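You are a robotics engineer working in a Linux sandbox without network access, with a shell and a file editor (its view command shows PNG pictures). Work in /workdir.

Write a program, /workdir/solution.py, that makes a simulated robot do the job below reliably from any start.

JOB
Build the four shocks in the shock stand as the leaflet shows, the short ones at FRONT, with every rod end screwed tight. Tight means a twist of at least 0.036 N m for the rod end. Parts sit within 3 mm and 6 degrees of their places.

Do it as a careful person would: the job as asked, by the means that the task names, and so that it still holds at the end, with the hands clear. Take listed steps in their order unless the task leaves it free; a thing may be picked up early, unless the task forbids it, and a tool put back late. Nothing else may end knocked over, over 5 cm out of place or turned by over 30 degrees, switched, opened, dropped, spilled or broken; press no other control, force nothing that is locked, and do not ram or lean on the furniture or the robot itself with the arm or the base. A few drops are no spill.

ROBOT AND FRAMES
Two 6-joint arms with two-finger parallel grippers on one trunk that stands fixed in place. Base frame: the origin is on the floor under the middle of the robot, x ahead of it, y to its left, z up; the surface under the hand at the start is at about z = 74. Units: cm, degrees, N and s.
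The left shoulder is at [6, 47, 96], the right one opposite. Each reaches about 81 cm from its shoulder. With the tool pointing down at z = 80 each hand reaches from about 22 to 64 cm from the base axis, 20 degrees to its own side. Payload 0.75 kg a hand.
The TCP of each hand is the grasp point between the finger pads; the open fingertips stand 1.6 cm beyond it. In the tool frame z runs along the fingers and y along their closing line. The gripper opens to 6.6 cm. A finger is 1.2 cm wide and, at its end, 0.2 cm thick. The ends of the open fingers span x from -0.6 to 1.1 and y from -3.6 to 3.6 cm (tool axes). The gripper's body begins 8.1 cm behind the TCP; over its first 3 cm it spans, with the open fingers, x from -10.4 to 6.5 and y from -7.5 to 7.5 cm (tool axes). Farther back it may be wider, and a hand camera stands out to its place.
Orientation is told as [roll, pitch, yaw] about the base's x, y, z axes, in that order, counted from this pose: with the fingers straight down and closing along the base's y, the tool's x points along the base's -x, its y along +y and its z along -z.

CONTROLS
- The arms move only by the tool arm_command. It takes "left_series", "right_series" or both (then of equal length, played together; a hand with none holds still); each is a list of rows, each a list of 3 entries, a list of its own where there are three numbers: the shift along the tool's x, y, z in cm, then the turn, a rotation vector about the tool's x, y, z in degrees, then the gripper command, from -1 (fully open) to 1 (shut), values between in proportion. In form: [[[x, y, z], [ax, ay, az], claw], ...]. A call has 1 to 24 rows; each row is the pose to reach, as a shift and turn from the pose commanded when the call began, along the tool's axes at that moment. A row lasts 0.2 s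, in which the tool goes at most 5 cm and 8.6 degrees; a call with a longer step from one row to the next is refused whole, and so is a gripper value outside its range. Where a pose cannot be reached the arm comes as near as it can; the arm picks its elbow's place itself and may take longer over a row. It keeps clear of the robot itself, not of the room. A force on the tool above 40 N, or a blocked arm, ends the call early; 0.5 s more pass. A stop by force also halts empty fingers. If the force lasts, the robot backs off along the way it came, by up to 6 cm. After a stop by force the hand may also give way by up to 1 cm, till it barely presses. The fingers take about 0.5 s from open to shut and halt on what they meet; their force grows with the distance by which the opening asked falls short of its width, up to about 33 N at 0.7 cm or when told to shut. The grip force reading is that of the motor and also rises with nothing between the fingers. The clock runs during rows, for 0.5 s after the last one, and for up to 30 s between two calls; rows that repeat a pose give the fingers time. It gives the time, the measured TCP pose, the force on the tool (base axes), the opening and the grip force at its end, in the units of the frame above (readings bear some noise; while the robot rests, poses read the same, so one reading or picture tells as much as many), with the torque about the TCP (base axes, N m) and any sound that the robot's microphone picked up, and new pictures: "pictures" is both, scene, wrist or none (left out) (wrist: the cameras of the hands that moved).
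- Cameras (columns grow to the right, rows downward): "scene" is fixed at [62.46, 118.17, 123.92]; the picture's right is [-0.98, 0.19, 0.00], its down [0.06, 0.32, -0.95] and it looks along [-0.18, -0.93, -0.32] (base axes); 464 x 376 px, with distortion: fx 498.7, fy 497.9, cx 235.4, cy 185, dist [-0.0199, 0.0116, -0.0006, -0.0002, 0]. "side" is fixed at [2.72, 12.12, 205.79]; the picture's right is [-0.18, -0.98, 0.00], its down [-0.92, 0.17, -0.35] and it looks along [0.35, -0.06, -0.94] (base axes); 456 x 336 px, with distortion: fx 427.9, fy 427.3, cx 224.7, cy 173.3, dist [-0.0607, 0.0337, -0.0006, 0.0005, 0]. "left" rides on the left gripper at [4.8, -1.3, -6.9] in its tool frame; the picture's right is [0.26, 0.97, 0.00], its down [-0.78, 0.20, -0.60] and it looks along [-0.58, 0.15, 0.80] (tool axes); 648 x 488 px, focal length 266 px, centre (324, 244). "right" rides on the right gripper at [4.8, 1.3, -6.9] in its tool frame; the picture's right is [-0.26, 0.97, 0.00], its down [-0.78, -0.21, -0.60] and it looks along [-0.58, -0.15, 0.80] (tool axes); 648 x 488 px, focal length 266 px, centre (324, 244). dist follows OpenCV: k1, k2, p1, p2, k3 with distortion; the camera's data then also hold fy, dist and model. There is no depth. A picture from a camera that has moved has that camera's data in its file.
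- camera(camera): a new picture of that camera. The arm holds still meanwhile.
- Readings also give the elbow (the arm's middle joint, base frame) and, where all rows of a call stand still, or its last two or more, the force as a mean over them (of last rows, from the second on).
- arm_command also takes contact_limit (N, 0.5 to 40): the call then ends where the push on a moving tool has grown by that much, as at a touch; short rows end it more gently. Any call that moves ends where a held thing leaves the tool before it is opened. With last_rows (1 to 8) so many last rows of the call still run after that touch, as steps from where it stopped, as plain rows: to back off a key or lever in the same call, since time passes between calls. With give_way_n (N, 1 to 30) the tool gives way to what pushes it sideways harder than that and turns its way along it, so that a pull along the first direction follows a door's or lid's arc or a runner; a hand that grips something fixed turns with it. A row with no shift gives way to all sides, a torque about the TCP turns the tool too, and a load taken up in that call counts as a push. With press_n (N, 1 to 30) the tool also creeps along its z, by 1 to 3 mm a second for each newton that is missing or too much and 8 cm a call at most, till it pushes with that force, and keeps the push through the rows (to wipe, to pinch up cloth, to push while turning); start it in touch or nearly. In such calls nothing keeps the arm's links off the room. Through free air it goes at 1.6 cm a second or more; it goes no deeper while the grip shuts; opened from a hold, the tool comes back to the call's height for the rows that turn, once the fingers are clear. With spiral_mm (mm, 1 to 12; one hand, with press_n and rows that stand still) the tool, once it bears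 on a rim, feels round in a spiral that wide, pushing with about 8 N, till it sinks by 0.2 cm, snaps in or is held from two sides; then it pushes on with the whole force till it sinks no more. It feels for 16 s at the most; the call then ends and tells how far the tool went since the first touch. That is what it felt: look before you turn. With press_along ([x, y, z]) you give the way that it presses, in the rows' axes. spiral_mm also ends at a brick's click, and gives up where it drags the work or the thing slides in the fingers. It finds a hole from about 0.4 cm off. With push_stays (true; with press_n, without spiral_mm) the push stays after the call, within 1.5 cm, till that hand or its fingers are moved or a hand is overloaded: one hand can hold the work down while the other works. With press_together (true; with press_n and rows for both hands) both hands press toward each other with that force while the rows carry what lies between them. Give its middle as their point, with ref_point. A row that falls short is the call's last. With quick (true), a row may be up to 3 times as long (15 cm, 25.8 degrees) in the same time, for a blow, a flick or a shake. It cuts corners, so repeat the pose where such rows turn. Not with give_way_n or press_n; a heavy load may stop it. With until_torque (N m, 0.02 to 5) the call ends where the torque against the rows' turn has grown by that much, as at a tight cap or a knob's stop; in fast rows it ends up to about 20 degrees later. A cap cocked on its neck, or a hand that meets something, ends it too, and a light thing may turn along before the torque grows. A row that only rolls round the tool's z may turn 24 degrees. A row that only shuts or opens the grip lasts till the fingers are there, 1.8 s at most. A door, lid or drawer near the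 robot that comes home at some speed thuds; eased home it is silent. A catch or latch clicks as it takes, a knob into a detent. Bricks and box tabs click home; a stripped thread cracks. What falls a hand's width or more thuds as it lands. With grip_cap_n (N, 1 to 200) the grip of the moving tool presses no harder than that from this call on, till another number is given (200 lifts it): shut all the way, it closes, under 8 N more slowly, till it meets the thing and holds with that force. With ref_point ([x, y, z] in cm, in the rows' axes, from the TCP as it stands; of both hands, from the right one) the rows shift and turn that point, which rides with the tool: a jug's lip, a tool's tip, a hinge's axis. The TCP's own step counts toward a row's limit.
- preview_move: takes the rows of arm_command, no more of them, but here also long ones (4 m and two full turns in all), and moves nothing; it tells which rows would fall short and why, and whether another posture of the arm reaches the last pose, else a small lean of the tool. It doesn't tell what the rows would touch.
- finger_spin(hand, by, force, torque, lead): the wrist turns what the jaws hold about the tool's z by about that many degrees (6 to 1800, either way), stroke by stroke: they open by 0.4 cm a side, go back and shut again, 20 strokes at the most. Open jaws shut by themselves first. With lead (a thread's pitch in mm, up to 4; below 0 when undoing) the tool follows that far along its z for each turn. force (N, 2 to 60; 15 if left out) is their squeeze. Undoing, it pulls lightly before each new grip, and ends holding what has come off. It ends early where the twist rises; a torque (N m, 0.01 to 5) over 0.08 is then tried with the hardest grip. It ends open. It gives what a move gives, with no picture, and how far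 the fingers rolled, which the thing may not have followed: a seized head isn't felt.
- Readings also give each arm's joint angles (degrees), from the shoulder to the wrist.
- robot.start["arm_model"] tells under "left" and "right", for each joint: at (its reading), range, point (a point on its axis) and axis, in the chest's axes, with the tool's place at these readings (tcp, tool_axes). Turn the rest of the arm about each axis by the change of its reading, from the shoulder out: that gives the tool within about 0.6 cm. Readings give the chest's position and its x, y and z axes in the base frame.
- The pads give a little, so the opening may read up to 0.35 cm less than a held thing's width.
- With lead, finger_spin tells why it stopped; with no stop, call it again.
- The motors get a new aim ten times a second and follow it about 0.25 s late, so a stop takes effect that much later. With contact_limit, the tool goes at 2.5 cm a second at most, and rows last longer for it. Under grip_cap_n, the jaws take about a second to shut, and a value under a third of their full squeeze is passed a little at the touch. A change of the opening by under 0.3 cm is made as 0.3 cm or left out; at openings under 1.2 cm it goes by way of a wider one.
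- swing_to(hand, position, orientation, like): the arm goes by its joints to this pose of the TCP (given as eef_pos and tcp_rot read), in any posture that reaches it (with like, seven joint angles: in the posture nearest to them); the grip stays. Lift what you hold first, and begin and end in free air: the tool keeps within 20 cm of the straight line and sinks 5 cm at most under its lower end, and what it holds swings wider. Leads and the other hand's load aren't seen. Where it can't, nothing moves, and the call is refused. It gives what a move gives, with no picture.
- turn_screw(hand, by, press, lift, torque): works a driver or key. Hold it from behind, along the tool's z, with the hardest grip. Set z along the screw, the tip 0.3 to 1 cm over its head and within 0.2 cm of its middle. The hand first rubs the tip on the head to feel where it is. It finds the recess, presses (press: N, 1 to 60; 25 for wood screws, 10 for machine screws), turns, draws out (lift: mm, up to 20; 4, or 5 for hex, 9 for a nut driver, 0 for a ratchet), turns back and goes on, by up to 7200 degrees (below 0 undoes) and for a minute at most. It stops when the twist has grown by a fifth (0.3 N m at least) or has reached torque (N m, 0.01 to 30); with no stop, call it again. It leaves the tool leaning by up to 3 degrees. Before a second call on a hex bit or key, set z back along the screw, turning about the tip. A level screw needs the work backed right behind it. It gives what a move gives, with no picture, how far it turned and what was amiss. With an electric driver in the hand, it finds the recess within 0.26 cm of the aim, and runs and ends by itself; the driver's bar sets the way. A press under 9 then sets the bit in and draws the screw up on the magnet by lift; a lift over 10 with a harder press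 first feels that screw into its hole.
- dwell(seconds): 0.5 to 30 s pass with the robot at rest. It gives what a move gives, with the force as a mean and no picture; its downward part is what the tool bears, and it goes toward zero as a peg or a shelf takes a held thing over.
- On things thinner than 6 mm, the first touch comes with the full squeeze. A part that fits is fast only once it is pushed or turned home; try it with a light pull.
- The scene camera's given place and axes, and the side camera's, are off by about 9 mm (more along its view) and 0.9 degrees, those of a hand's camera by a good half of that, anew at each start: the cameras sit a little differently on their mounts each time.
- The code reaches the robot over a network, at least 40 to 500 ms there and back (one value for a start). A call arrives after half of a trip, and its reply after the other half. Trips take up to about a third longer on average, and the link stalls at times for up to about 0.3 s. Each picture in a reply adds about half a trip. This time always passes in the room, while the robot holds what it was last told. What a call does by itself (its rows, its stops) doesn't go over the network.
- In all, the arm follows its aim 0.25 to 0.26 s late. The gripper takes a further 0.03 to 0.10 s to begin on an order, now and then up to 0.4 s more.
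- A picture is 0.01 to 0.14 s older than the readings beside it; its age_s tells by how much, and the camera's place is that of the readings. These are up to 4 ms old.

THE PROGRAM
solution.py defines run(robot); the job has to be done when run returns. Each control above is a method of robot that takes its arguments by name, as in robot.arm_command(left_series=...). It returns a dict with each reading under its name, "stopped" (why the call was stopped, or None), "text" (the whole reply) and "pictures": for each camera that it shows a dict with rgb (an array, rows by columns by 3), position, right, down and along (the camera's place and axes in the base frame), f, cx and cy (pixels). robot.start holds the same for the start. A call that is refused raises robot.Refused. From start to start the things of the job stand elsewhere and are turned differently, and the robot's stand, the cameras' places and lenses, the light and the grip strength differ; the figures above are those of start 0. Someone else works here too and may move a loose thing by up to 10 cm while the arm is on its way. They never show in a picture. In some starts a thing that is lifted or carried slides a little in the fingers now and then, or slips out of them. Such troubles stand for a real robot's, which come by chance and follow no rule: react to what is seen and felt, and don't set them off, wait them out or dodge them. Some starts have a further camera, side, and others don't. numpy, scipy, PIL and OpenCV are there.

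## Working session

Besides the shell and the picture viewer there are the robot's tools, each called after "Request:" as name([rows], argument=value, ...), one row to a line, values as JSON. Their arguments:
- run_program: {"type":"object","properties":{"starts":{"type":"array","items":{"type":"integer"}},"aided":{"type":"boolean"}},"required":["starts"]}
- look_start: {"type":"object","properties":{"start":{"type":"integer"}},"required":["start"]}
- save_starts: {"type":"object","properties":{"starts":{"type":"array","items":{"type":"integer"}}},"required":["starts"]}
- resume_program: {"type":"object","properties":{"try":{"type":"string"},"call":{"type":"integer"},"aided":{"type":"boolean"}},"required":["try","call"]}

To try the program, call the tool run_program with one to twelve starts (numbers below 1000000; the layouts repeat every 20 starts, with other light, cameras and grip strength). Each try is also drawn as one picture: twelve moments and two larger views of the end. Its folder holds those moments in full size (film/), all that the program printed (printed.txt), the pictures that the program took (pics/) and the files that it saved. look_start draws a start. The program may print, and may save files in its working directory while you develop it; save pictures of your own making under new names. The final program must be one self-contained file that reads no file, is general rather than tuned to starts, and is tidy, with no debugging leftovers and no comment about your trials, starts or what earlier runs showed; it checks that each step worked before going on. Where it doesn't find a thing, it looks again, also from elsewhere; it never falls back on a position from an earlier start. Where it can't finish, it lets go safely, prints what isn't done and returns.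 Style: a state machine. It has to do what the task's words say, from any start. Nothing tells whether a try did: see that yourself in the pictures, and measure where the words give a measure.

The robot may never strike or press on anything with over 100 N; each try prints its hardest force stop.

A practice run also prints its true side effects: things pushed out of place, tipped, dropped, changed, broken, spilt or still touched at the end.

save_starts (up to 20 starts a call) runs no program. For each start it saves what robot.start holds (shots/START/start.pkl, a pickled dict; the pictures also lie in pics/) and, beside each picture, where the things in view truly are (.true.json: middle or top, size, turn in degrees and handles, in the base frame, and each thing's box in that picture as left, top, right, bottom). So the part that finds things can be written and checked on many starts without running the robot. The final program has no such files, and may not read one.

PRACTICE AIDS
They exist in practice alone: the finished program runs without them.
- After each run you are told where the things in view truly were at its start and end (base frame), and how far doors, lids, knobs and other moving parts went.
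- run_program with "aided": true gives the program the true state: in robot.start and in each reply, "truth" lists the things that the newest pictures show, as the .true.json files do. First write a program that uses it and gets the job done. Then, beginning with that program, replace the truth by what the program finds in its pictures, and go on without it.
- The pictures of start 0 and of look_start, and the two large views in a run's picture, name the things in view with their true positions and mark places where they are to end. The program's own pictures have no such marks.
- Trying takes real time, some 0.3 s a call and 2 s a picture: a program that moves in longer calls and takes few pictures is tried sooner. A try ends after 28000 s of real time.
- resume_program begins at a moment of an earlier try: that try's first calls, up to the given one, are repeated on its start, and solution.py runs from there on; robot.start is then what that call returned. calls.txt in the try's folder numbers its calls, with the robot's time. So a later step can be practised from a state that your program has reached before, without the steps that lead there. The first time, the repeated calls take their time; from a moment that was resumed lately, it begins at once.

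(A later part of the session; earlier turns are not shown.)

```bash
cd /workdir; cat src/30_view.py src/40_parts.py
```

```text
# ---------------------------------------------------------------------------------------------------------------------
# Pictures, and the camera's pose from the edges of the board and the stand
# ---------------------------------------------------------------------------------------------------------------------

WOOD = np.array([170.0, 144.0, 106.0], np.float32)
# Colour weights whose sum drops from the inside to the outside of an edge: board, plate, block, socket ring.
EDGE_COLOURS = np.array([[1, 0, -1], [-1, 0, 1], [-1, 1, 0], [0, 0.7, 0.5]], np.float32)
EDGE_SCATTER = np.array([0.8, 0.8, 0.7, 1.0])
# Each body of the stand hides the edges of a lower kind than its rank.
STAND_RANK = np.array([1, 2, 4, 3, 3, 3, 3])


def bench_edges(eye, cover):
    """Points on the bench's outlines that are seen from the eye, with tangent, outward direction and kind."""
    found = []
    for kind, (ends, step) in enumerate(((BOARD, 1.0), (PLATE, 0.4), (BLOCK, 0.4))):
        for a in range(3):
            b, c = (a + 1) % 3, (a + 2) % 3
            for i, j in ((0, 0), (0, 1), (1, 0), (1, 1)):
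                on_outline = ((eye[b] > ends[i, b]) == bool(i)) != ((eye[c] > ends[j, c]) == bool(j))
                striped = ends is PLATE and (a, i, j) == (1, 0, 0)
                if on_outline and not striped:
                    n = max(1, int((ends[1, a] - ends[0, a]) / step))
                    e = np.zeros((n, 10))
                    e[:, a] = ends[0, a] + (np.arange(n) + 0.5) / n * (ends[1, a] - ends[0, a])
                    e[:, [b, c, 3 + a, 6 + b, 6 + c, 9]] = ends[i, b], ends[j, c], 1, 2 * i - 1, 2 * j - 1, kind
                    found.append(e)
    out = lathe([(0.0, 1.0)])
    for y in SOCKET_Y:
        for radius, way in ((RING_IN, -1), (RING_OUT, 1)):
            found.append(np.c_[out * radius + [0, y, RING_Z], np.cross(UP, out), out * way, np.full(len(out), 3)])
    e = np.vstack(found)
    P, kind = e[:, :3], e[:, 9].astype(int)
    seen = ~((STAND.hide(P, eye, 0.12) & (kind < STAND_RANK[:, None])).any(0) | cover.hide(P, eye, 0.2).any(0))
    return P[seen], e[seen, 3:6], e[seen, 6:9], kind[seen]


class View:
    """One picture of a hand's camera, with the camera's pose in the bench frame."""

    def __init__(self, hand, picture, other=Solids()):
        calibration = hand.calibration
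        self.hand = hand
        self.rgb, self.gain = picture["rgb"], hand.gain
        self.size = np.array(self.rgb.shape[1::-1])
        self.f, self.centre = picture["f"], np.array([picture["cx"], picture["cy"]]) - 0.5
        read = given_camera(picture) @ calibration.mount.inverse()
        self.q = hand.linkage.refined(hand.q, read, np.array([50.0] * 3 + [100.0] * 3))
        self.camera = calibration.camera(self.q)
        grow = 0.1 + min(0.3, 2 * np.sqrt(calibration.cov[:3, :3].trace() / 3))
        self.fingers = self.mask_of(hand.gripper.fingers(hand.opening), grow, calibration.lens())
        self.fingers |= self.mask_of(other, 0.15)
        self.located = False

    def project(self, points, camera=None):
        X = (camera or self.camera).into(points)
        return X[..., :2] / np.maximum(X[..., 2:], 0.3) * self.f + self.centre

    def depth(self, points):
        return self.camera.into(points)[..., 2]

    def at_height(self, pixels, z):
        d = (np.asarray(pixels, float) - self.centre) / self.f
        d = np.concatenate([d, np.ones(d.shape[:-1] + (1,))], -1) @ self.camera.R.T
        return self.camera.p + d * ((z - self.camera.p[2]) / np.minimum(d[..., 2:], -1e-3))

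    def shows(self, points, camera=None):
        """Which points lie in the picture and beside the fingers."""
        pixels = self.project(points, camera)
        ok = ((pixels > 4) & (pixels < self.size - 5)).all(1) & ((camera or self.camera).into(points)[:, 2] > 2)
        cell = np.rint(pixels[ok]).astype(int)
        ok[ok] = ~self.fingers[cell[:, 1], cell[:, 0]]
        return ok

    def mask_of(self, solids, grow, camera=None):
        mask, margin = np.zeros(self.rgb.shape[:2], np.uint8), np.vstack([np.eye(3), -np.eye(3)]) * grow
        for corners in solids.corners:
            if ((camera or self.camera).into(corners)[:, 2] > 1).any():
                pixels = self.project((corners[:, None] + margin).reshape(-1, 3), camera)
                cv2.fillConvexPoly(mask, cv2.convexHull(np.clip(pixels * 8, -1e5, 1e5).astype(np.int32)), 1, shift=3)
        return mask > 0

    def sample(self, pixels):
        grid = np.asarray(pixels, np.float32)
        return self.gain * cv2.remap(self.rgb, grid[..., 0], grid[..., 1], cv2.INTER_LINEAR,
                                     borderMode=cv2.BORDER_REPLICATE)

    def profiles(self, pixels, normals, reach, aside):
        """Colours in half-pixel steps along each normal, on parallel lines that lie aside by the given pixels."""
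        line = pixels[:, None] + np.arange(-reach - 3, reach + 3.01, 0.5)[:, None] * normals[:, None]
        return np.array([self.sample(line + d * normals[:, None, ::-1] * [-1, 1]) for d in aside])

    def pull(self, points, normals, camera):
        """How far each point's image moves along its normal for a shift of the point in the bench frame."""
        X = camera.into(points)
        return np.c_[normals, -(normals * X[:, :2]).sum(1) / X[:, 2]] * self.f / X[:, 2:] @ camera.R.T

    def _match_bench(self, camera, edges, reach):
        P, along, out, kind = edges
        uv = self.project(P, camera)
        normal = (self.project(P + 0.01 * along, camera) - uv)[:, ::-1] * [-1, 1]
        length = norm(normal, axis=1)
        normal *= (np.sign((normal * (self.project(P + 0.01 * out, camera) - uv)).sum(1)) / (length + 1e-12))[:, None]
        ok = (length > 0.015) & self.shows(P, camera) & ((kind < 3) | (reach <= 4))
        P, uv, normal, kind = P[ok], uv[ok], normal[ok], kind[ok]
        if len(P) < 12:
            return None
        profile = self.profiles(uv, normal, reach, (-1, 0, 1)).mean(0)
        level = (profile * EDGE_COLOURS[kind][:, None]).sum(2)
        offset, ok = strongest_edges(profile, (level[:, :-4] - level[:, 4:]) / 7.0, reach)
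        return (P[ok], (uv + offset[:, None] * normal)[ok], normal[ok], kind[ok], len(P)) if ok.sum() >= 12 else None

    def _track(self, camera, edges, reaches, expected, stiffness):
        for reach in reaches:
            match = self._match_bench(camera, edges, reach)
            if match is None:
                return None
            P, uv, normal, kind, sought = match
            for width in reach / np.array([2.0, 3.0, 4.0, 4.0]):
                r = ((self.project(P, camera) - uv) * normal).sum(1)
                pull = self.pull(P, normal, camera)
                J = np.c_[-pull, np.radians(np.cross(pull, P - camera.p))]
                w = 1 / (1 + (r / width) ** 2) ** 2 / np.maximum(EDGE_SCATTER[kind], width) ** 2
                H, g = (J.T * w) @ J, (J.T * w) @ r
                step = -np.linalg.solve(H + stiffness, g + stiffness @ camera.minus(expected))
                camera, g = camera.nudged(step), g + H @ step
        good = int((np.abs(r) < 0.7).sum())
        return good, good / sought, camera, H, g

    def locate(self, cover):
        """Fix the camera's pose on the bench and teach the calibration. Returns whether the bench was made out."""
        calibration = self.hand.calibration
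        expected, doubt, first = calibration.camera(self.q), calibration.camera_doubt(self.q), not calibration.fixes
        blur = self.f * (np.sqrt(doubt[:3, :3].trace()) / 25 + np.radians(np.sqrt(doubt[3:, 3:].trace())))
        reaches = [r for r in (20, 12, 6) if r < 4 * blur] + [3, 2]
        starts, scale = [expected], np.array([0.04] * 3 + [0.017] * 3)
        if blur > 4:
            size, way = np.linalg.eigh(doubt * np.outer(scale, scale))
            starts += [expected.nudged(s * way[:, k] * np.sqrt(size[k]) / scale) for k in (3, 4, 5) for s in (-1.2, 1.2)]
        stand = self.rough_stand() if first else None
        if stand and abs(stand[1]) < 20:
            starts.append(Pose(np.r_[stand[0], 0], rot_z(stand[1])).inverse() @ expected)
        edges = bench_edges(expected.p, cover)

        def best_of(cameras):
            tracks = (self._track(start, edges, reaches, expected, np.linalg.inv(doubt)) for start in cameras)
            return max((track for track in tracks if track), key=lambda track: track[0], default=[0] * 5)

        good, share, camera, H, g = best_of(starts)
        if first and good:
            # The row of sockets looks much the same when it is shifted by one socket.
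            good, share, camera, H, g = best_of(camera.shifted([0, way * SOCKET_PITCH, 0]) for way in (0, 1, -1))
        self.quality = good, share
        least, least_share = (200, 0.62) if first else (100, 0.55) if blur > 4 else (25, 0.35)
        if good >= least and share >= least_share:
            self.camera, self.located = camera, True
            calibration.learn(self.q, camera.nudged(-np.linalg.solve(H + np.diag([4.0] * 3 + [1.0] * 3), g)), H)
            self._balance(cover)
        return self.located

    def _balance(self, cover):
        """Scale the colours so that the board has its usual ones."""
        P = np.array([[x, y, BOARD[1, 2]] for x in np.arange(-15, 9.5) for y in np.arange(-31, 31.5)])
        P = P[self.shows(P) & ~(STAND + cover).hide(P, self.camera.p, 0.6).any(0)]
        if len(P) > 60:
            colours = self.sample(self.project(P)[None])[0] / self.gain
            level = colours.sum(1, keepdims=True) + 1
            gain = WOOD / np.median(colours / level, 0) / np.percentile(level, 60)
            self.gain = self.hand.gain = gain.astype(np.float32)

    def rough_stand(self):
        """Middle and yaw of the teal block in this view's present frame, or None unless all of it shows."""
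        r, g, b = np.moveaxis(cv2.GaussianBlur(self.rgb.astype(np.float32), (0, 0), 1.0), 2, 0)
        wood = (r > 1.2 * b) & (r > 1.05 * g) & (r < 1.5 * g) & (r > 60)
        teal = cv2.morphologyEx(((g > 1.45 * r + 4) & (b > 1.3 * r)).astype(np.uint8), cv2.MORPH_CLOSE, np.ones((3, 3)))
        count, labels, stats, _ = cv2.connectedComponentsWithStats(teal)
        for k in 1 + np.argsort(-stats[1:count, cv2.CC_STAT_AREA])[:6]:
            blob = (labels == k).astype(np.uint8)
            around = cv2.dilate(blob, np.ones((41, 41))) > blob
            pixels = np.argwhere(blob)[:, ::-1]
            if len(pixels) < 300 or wood[around].mean() < 0.25:
                continue
            middle, sides, angle = cv2.minAreaRect(self.at_height(pixels, BLOCK[1, 2])[:, :2].astype(np.float32))
            if 16.5 < max(sides) < 24 and 3 < min(sides) < 7.5:
                return np.array(middle), wrap(angle + (90 if sides[0] > sides[1] else 0), 180)
        return None


def strongest_edges(profile, strength, reach):
    """In each colour profile, the offset of the strongest edge near its middle, and whether there is one.

    The strength is that of the change over two pixels; 1 is the least that counts."""
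    s, n = np.arange(-reach - 2, reach + 2.01, 0.5), np.arange(len(profile))
    best = np.where(np.abs(s) <= reach, strength * (1 - 0.5 * (s / (reach + 1)) ** 2), -1e9).argmax(1)
    near = profile[n[:, None], best[:, None] + np.arange(-2, 7)]
    jump = near[:, :1] - near[:, -1:]
    share = ((near - near[:, -1:]) * jump).sum(2) / ((jump ** 2).sum(2) + 1e-6)
    offset = s[best] - 1.75 + 0.5 * share[:, 1:-1].sum(1)
    return offset, (strength[n, best] > 1) & (np.abs(s[best]) < reach) & (np.abs(offset - s[best]) < 1)


# ---------------------------------------------------------------------------------------------------------------------
# The parts, and their poses from their outlines in pictures
# ---------------------------------------------------------------------------------------------------------------------

# How much a colour looks like each paint; it drops by more than 1 from a part to what lies behind it.
PAINTS = {
    "red": lambda r, g, b: np.clip(np.minimum(r - g, r - 2 * g + b), 0, 70) / 14,
    "blue": lambda r, g, b: np.minimum(b - 1.15 * np.maximum(r, g), 60) / 12,
    "yellow": lambda r, g, b: np.minimum(g - 1.25 * b, 70) / 11,
    "white": lambda r, g, b: (b - 1.5 * np.clip(r - b - 10, 0, 50)) / 16,
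    "black": lambda r, g, b: -np.minimum(np.maximum(np.maximum(r, g), b), 130) / 14,
}
# A patch of paint rises by so much over its surroundings within so many pixels, or it reaches a sure level.
PATCHES = {"red": (2.0, 81, 9.0), "blue": (1.8, 9, 1.5), "yellow": (1.8, 9, 4.0), "white": (3.0, 81, 99.0),
           "black": (4.0, 81, -3.0)}
# How far a pose may be off in x, y, z and in its turn about them.
RESTING = np.array([0.5, 0.5, 0.005, 0.1, 0.1, 20.0])
LEANING = np.array([0.3, 0.3, 0.2, 8.0, 8.0, 20.0])
FALLEN = np.array([0.7, 0.7, 0.04, 3.0, 3.0, 20.0])
IN_HOLE = np.array([0.1, 0.1, 0.02, 2.0, 2.0, 0.1])
ON_SEAT = np.array([0.1, 0.1, 0.3, 1.5, 1.5, 5.0])
IN_HAND = np.array([0.3, 0.2, 0.3, 1.0, 3.0, 1.0])


def eye(z, radius, thickness):
    """A ring eye that stands in a part's xz plane."""
    return lathe([(-thickness / 2, radius), (thickness / 2, radius)])[:, [0, 2, 1]] + [0, 0, z]


class Kind:
    """A part's shape about its z axis, from its foot up, as convex pieces with their paints."""

    def __init__(self, name, paint, pieces, bulk, pitch=0.0):
        self.name, self.paint, self.pieces, self.bulk, self.pitch = name, paint, pieces, bulk, pitch
        self.points = lathe([(z, radius) for low, high, radius in bulk for z in (low, high)], 12)
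        self.height = self.points[:, 2].max()
        self.middle = UP * self.height / 2
        self.solids = Solids([prism(*section) for section in bulk])
        self.radius = max(radius for _, _, radius in bulk)


def damper(name, paint, shoulder, tip):
    return Kind(name, paint, [(eye(0.63, 0.58, 0.6), "black"), (lathe([(1.3, 1.19), (2.3, 1.19)]), paint),
                              (lathe([(2.3, 0.98), (shoulder - 0.55, 0.98), (shoulder, 0.6)]), paint),
                              (lathe([(shoulder, 0.19), (tip, 0.19)], 12), None)],
                [(0, 1.3, 0.65), (1.3, 2.3, 1.19), (2.3, shoulder, 0.98), (shoulder, tip, 0.2)])


def spring(name, paint, length):
    return Kind(name, paint, [(lathe([(0, 1.28), (length, 1.28)]), paint)], [(0, length, 1.28)], pitch=0.85)


SHORT_DAMPER, LONG_DAMPER = damper("short damper", None, 6.65, 10.35), damper("long damper", "yellow", 7.8, 11.9)
COLLAR = Kind("collar", "red", [(lathe([(0, 1.45), (0.8, 1.45)]), "red")], [(0, 0.8, 1.45)])
SHORT_SPRING, LONG_SPRING = spring("short spring", "blue", 6.0), spring("long spring", "yellow", 7.6)
CUP = Kind("cup", "white", [(lathe([(0, 1.0), (0.4, 1.35), (0.9, 1.35)]), "white")], [(0, 0.4, 1.0), (0.4, 0.9, 1.35)])
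ROD_END = Kind("rod end", "black", [(lathe([(0, 0.55), (1.0, 0.55)]), "black"), (eye(2.0, 0.6, 0.62), "black"),
                                    (box((-0.35, -0.31, 1.0), (0.35, 0.31, 2.0)), "black")], [(0, 2.6, 0.6)])
DAMPERS, SPRINGS = (SHORT_DAMPER, LONG_DAMPER), (SHORT_SPRING, LONG_SPRING)
KINDS = DAMPERS + (COLLAR,) + SPRINGS + (CUP, ROD_END)


class Part:
    """A part of some kind at a pose in the bench frame."""

    def __init__(self, kind, pose, spread=RESTING):
        self.kind, self.pose, self.spread = kind, pose, spread
        self.support, self.failures = 0.0, 0

    def doubt(self):
        """A cost of choosing this part next."""
        return 25.0 * max(0.0, 1.0 - self.support) + 3.0 * self.failures

    def middle(self):
        return self.pose.out_of(self.kind.middle)

    def tilt(self):
        return between(self.pose.R[:, 2], UP)

    def frames(self):
        """The poses that it may be said to have: either end of a lying spring or collar can become its top."""
        if self.kind in SPRINGS + (COLLAR,) and self.tilt() > 60:
            return [self.pose, self.pose @ Pose(2 * self.kind.middle, rot_y(180))]
        return [self.pose]

    def solids(self):
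        return self.kind.solids.placed(self.pose)

    def silhouette(self, view):
        return cv2.convexHull(view.project(self.pose.out_of(self.kind.points)).astype(np.float32))

    def outline(self, view):
        """Points of the part on its outline in a picture, with their outward normals there and their piece."""
        found, hulls = [], []
        for n, (points, _) in enumerate(self.kind.pieces):
            if self.kind is CUP and self.tilt() < 15:
                # Of a level cup only the bright face has a sharp outline.
                points = points[points[:, 2] > 0.8]
            uv = view.project(self.pose.out_of(points))
            order = cv2.convexHull(uv.astype(np.float32), returnPoints=False)[:, 0]
            order = np.r_[order, order[0]]
            sides = np.diff(uv[order], axis=0)
            length = norm(sides, axis=1) + 1e-9
            normals = sides[:, ::-1] * [1, -1] / length[:, None]
            hulls.append((normals, (normals * uv[order[1:]]).sum(1)))
            run = np.r_[0, length.cumsum()]
            at = np.arange(0, run[-1], max(1.5, run[-1] / 70))
            k = np.searchsorted(run, at, "right") - 1
            t = ((at - run[k]) / length[k])[:, None]
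            found.append(np.c_[points[order[k]] * (1 - t) + points[order[k + 1]] * t, normals[k], np.full(len(k), n)])
        e = np.vstack(found)
        uv = view.project(self.pose.out_of(e[:, :3]))
        outer = np.all([((uv @ N.T - d).max(1) > 1.0) | (e[:, 5] == n) for n, (N, d) in enumerate(hulls)], 0)
        return e[outer, :3], e[outer, 3:5], e[outer, 5].astype(int)

    def _grain(self, view):
        """By how many pixels the outline may differ from the true one."""
        return max(1.0, (0.11 if self.kind.pitch else 0.06) * view.f / max(view.depth(self.middle()), 5.0))

    def _match(self, view, cover, reach):
        """Outline points with the edges found for them, how many were sought, and the share of the outline in view."""
        local, normal, piece = self.outline(view)
        reach = np.ceil(reach * self._grain(view))
        P = self.pose.out_of(local)
        seen = view.shows(P) & ~cover.hide(P, view.camera.p, 0.05).any(0)
        local, normal, piece, uv = local[seen], normal[seen], piece[seen], view.project(P[seen])
        found = np.zeros(len(uv), bool)
        for n in np.unique(piece):
            k, paint = piece == n, PAINTS.get(self.kind.pieces[n][1])
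            if self.kind.pitch:
                half = np.ceil(0.55 * self.kind.pitch * view.f / view.depth(self.middle()))
                colours = view.profiles(uv[k], normal[k], reach, np.arange(-half, half + 1))
                profile = np.take_along_axis(colours, paint(*colours.T).T.argmax(0)[None, ..., None], 0)[0]
            else:
                profile = view.profiles(uv[k], normal[k], reach, (-1, 0, 1)).mean(0)
            level = paint(*profile.T).T if paint else None
            strength = level[:, :-4] - level[:, 4:] if paint else norm(profile[:, :-4] - profile[:, 4:], axis=2) / 12
            offset, found[k] = strongest_edges(profile, strength, reach)
            uv[k] += offset[:, None] * normal[k]
        return local[found], uv[found], normal[found], len(found), seen.mean()

    def in_picture(self, view):
        middle = self.middle()
        return view.depth(middle) > 3 and (np.abs(view.project(middle) - view.centre) < view.centre + 40).all()

    def agreement(self, view, cover):
        """The share of the outline that is in view, and the share of that on which the picture has its edge."""
        if not self.in_picture(view):
            return 0.0, 0.0
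        local, uv, normal, sought, seen = self._match(view, cover, 2)
        r = ((view.project(self.pose.out_of(local)) - uv) * normal).sum(1)
        return seen * min(1.0, sought / 15), float((1 / (1 + (r / 1.15 / self._grain(view)) ** 4)).sum() / max(sought, 1))

    def borne_out(self, views, cover):
        """The share of its outline in some pictures on which they have an edge."""
        seen, share = np.array([self.agreement(view, cover) for view in views]).T
        return seen @ share / (seen.sum() + 0.1)

    def fit(self, views, cover, heading=0.0, reaches=(6, 3, 2)):
        """Move the pose to where the outline lies on the pictures' edges. The spread counts from the heading."""
        frame = np.kron(np.eye(2), rot_z(heading))
        expected, stiffness = self.pose, frame * self.spread ** -2.0 @ frame.T
        for reach in reaches:
            matches = [(view, *self._match(view, cover, reach)) for view in views if self.in_picture(view)]
            matches = [m[:4] for m in matches if len(m[1]) > max(4, 0.35 * m[4])]
            for width in reach / np.array([1.5, 2.0, 2.5]):
                H, g = stiffness.copy(), stiffness @ self.pose.minus(expected)
                for view, local, uv, normal in matches:
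                    P = self.pose.out_of(local)
                    r = ((view.project(P) - uv) * normal).sum(1) / self._grain(view)
                    pull = view.pull(P, normal, view.camera) / self._grain(view)
                    J = np.c_[pull, np.radians(np.cross(P - self.pose.p, pull))]
                    w = 1 / (1 + (r / width) ** 2) ** 2 / max(width, 1.0) ** 2
                    H += (J.T * w) @ J
                    g += (J.T * w) @ r
                self.pose = self.pose.nudged(-np.linalg.solve(H, g))


def centre_on_bore(cup, views, heading):
    """Shift a cup to where the pictures have the dark bore in its face. Returns whether any of them has it."""
    middle, ring = cup.pose.out_of(CUP.height * UP), cup.pose.out_of(lathe([(CUP.height, 0.235)], 12))
    H, g = rot_z(heading) * cup.spread[:3] ** -2.0 @ rot_z(-heading), np.zeros(3)
    for view in views:
        centre = view.project(middle)
        spokes = view.project(ring) - centre
        lengths = norm(spokes, axis=1, keepdims=True)
        steps = np.linspace(-0.5, 0.5, 61) * view.f / view.depth(middle)
        shifts = np.stack(np.meshgrid(steps, steps), -1).reshape(-1, 2)
        inner, outer = (np.log(view.sample(centre + shifts[:, None] + spokes * scale).sum(2) + 10)
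                        for scale in (0.6, 1.2 + 1.5 / lengths))
        rise = np.minimum(outer - inner, 0.25)
        contrast = rise.mean(1) + rise.min(1)
        if contrast.max() > 0.15:
            top = (contrast > contrast.max() - 0.03) & (norm(shifts - shifts[contrast.argmax()], axis=1) < lengths.max())
            J = view.pull(np.array([middle, middle]), np.eye(2), view.camera)
            H, g = H + J.T @ J, g + J.T @ shifts[top].mean(0)
    cup.pose = cup.pose.shifted(np.linalg.solve(H, g))
    return g.any()


def eye_misfits(part, view, spins):
    """For each spin of a damper about its axis, how little a picture looks like its black eye with the bright bush."""
    half = int(view.f / view.depth(part.pose.p)) + 2
    corner = np.rint(view.project(part.pose.out_of(0.63 * UP))).astype(int) - half
    level = view.sample(corner + np.stack(np.meshgrid(*[np.arange(2 * half)] * 2), -1)).max(2)

    def drawn(spin, *shapes):
        canvas, pose = np.full((8 * half, 8 * half), 255, np.uint8), part.pose @ Pose(0 * UP, rot_z(spin))
        for points, shade in shapes:
            pixels = (view.project(pose.out_of(points)) - corner + 0.375) * 32
            cv2.fillConvexPoly(canvas, cv2.convexHull(pixels.astype(np.int32)), shade, shift=3)
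        return cv2.GaussianBlur(cv2.resize(canvas, level.shape, interpolation=cv2.INTER_AREA) / 255, (0, 0), 0.6)

    near = drawn(0, (lathe([(-0.1, 0.6), (0.2, 0.8), (1.3, 0.8)]), 0)) < 0.5
    near &= drawn(0, (lathe([(1.25, 1.25), (2.3, 1.25)]), 0)) > 0.95
    if near.sum() < 20:
        return np.zeros(len(spins))
    bright, misfits = np.clip((level - np.percentile(level[near], 12)) / 45, 0, 1), []
    for spin in spins:
        face = [0, 0.3 * np.sign((part.pose.into(view.camera.p) @ rot_z(spin))[1]), 0]
        model = drawn(spin, (eye(0.63, 0.52, 0.57), 0), (eye(0.63, 0.33, 0.04) + face, 255), (eye(0.63, 0.2, 0.04) + face, 100))
        misfits.append(((np.minimum(1.5 * model, 1) - bright)[near] ** 2).mean())
    return np.array(misfits) / (min(misfits) + 0.05)


def attitudes(kind):
    """The ways in which a part may rest, each with its spread."""
    if kind in (COLLAR, CUP):
        return [(np.eye(3), RESTING)] + [(rot_z(yaw) @ rot_y(tilt), LEANING) for yaw in range(0, 360, 45) for tilt in (28, 55)]
    standing = range(0, 180, 30) if kind is ROD_END else [0] if kind in SPRINGS else []
    lying = range(0, 180 if kind in SPRINGS else 360, 12)
    return [(rot_z(yaw), RESTING) for yaw in standing] + [(rot_z(yaw) @ rot_y(90) @ rot_z(90), RESTING) for yaw in lying]


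def overlap(a, b):
    """The share of two convex outlines' joint area that they have in common."""
    shared = cv2.intersectConvexConvex(a, b)[0]
    return shared / (cv2.contourArea(a) + cv2.contourArea(b) - shared + 1e-6)


def blobs(view, paint, known):
    """Convex outlines of the patches of a paint that the mask of known things does not account for."""
    colours = cv2.GaussianBlur(view.rgb * view.gain, (0, 0), 0.7)
    level, (least, width, sure) = PAINTS[paint](*cv2.split(colours)), PATCHES[paint]
    rise = cv2.morphologyEx(level, cv2.MORPH_TOPHAT, np.ones((width, width), np.uint8))
    mask = (((rise > least) | (level > sure)) & ~known).astype(np.uint8)
    if width < 20:
        mask = cv2.morphologyEx(mask, cv2.MORPH_CLOSE, np.ones((width, width)))
    outlines = cv2.findContours(mask, cv2.RETR_EXTERNAL, cv2.CHAIN_APPROX_SIMPLE)[0]
    hulls = [cv2.convexHull(outline).astype(np.float32) for outline in outlines]
    return sorted((hull for hull in hulls if 40 < cv2.contourArea(hull) < 30000), key=cv2.contourArea)[-25:]


def guesses(kind, view, hull):
    """The few resting poses, upright and other, in which a part would cover about the same patch of the picture."""
    moments, upright, other = cv2.moments(hull), [], []
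    centre = np.array([moments["m10"], moments["m01"]]) / moments["m00"]
    ground = view.at_height(centre, BOARD[1, 2] + kind.radius)
    size = kind.radius * (kind.height + kind.radius) * 2 * (view.f / view.depth(ground)) ** 2
    if view.depth(ground) > 45 or np.abs(ground[:2]).max() > 60 or not 0.2 < moments["m00"] / size < 5:
        return []
    for R, spread in attitudes(kind):
        drop = ((kind.middle - kind.points) @ R[2]).max()
        for level in (TABLE_Z, BOARD[1, 2]):
            middle = view.at_height(centre, level + drop)
            inside = np.minimum(middle - BOARD[0], BOARD[1] - middle)[:2].min()
            if (level == TABLE_Z and abs(inside) < 2.5) if spread is LEANING else (inside < 0.3) == (level == TABLE_Z) or abs(inside) < 0.6:
                part = Part(kind, Pose(middle - R @ kind.middle, R), spread)
                (upright if R[2, 2] > 0.99 else other).append((overlap(part.silhouette(view), hull), part))
    return [part for group in (upright, other) for share, part in sorted(group, key=lambda g: -g[0])[:2] if share > 0.45]


def bars(view, known):
    """Where the picture, laid flat, has two long edges a damper's width apart: the best few places, with their yaw."""
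    steps, free, peaks = np.arange(-22, 22, 0.2), np.where(known, 0, 1).astype(np.float32), []
    grid = np.stack(np.meshgrid(steps, steps, [0]), -1)[:, :, 0]
    for yaw in range(0, 180, 6):
        P = view.at_height(view.centre * [1, 0.6], BOARD[1, 2] + 1) + grid @ rot_z(-yaw)
        pixels = view.project(P).astype(np.float32)
        colours = view.sample(pixels)
        seen = cv2.remap(free, pixels[..., 0], pixels[..., 1], cv2.INTER_NEAREST) * (P[..., 0] > BOARD[0, 0] - 6)
        change = np.clip(colours[2:] - colours[:-2], -25, 25) * (seen[2:] * seen[:-2])[..., None]
        edge = cv2.dilate(norm(cv2.blur(change, (22, 1)), axis=2), np.ones((2, 1)))
        bar = np.minimum(edge[:-11], edge[11:])
        i, j = np.unravel_index(bar.argmax(), bar.shape)
        peaks.append((bar[i, j], yaw, pixels[i + 6, j]))
    return [(pixel, yaw) for _, yaw, pixel in sorted(peaks, key=lambda peak: -peak[0])[:6]]


def fallen_guesses(view, pixel, yaw):
    """The poses in which a damper of a bar's colour, gold or silver, may lie there."""
    spot = view.at_height(pixel, BOARD[1, 2] + 1.0)
    body = spot + np.array(list(product(np.arange(-1.5, 1.6, 0.5), (-0.6, -0.3, 0, 0.3, 0.6), [0]))) @ rot_z(-yaw)
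    red, _, blue = view.sample(view.project(body)[None])[0].T
    blueness = np.median(blue / (red + 1))
    kind = LONG_DAMPER if blueness < 0.45 else SHORT_DAMPER if blueness > 0.78 else None
    for way, behind in product((0, 180), (3.3, 4.2, 5.1)) if kind else ():
        R = rot_z(yaw + way) @ rot_y(91)
        ground = BOARD[1, 2] if over_board(spot - 1.5 * R[:, 2]) else TABLE_Z
        yield Part(kind, Pose(view.at_height(pixel, ground + 1.15) - behind * R[:, 2], R), FALLEN)
```

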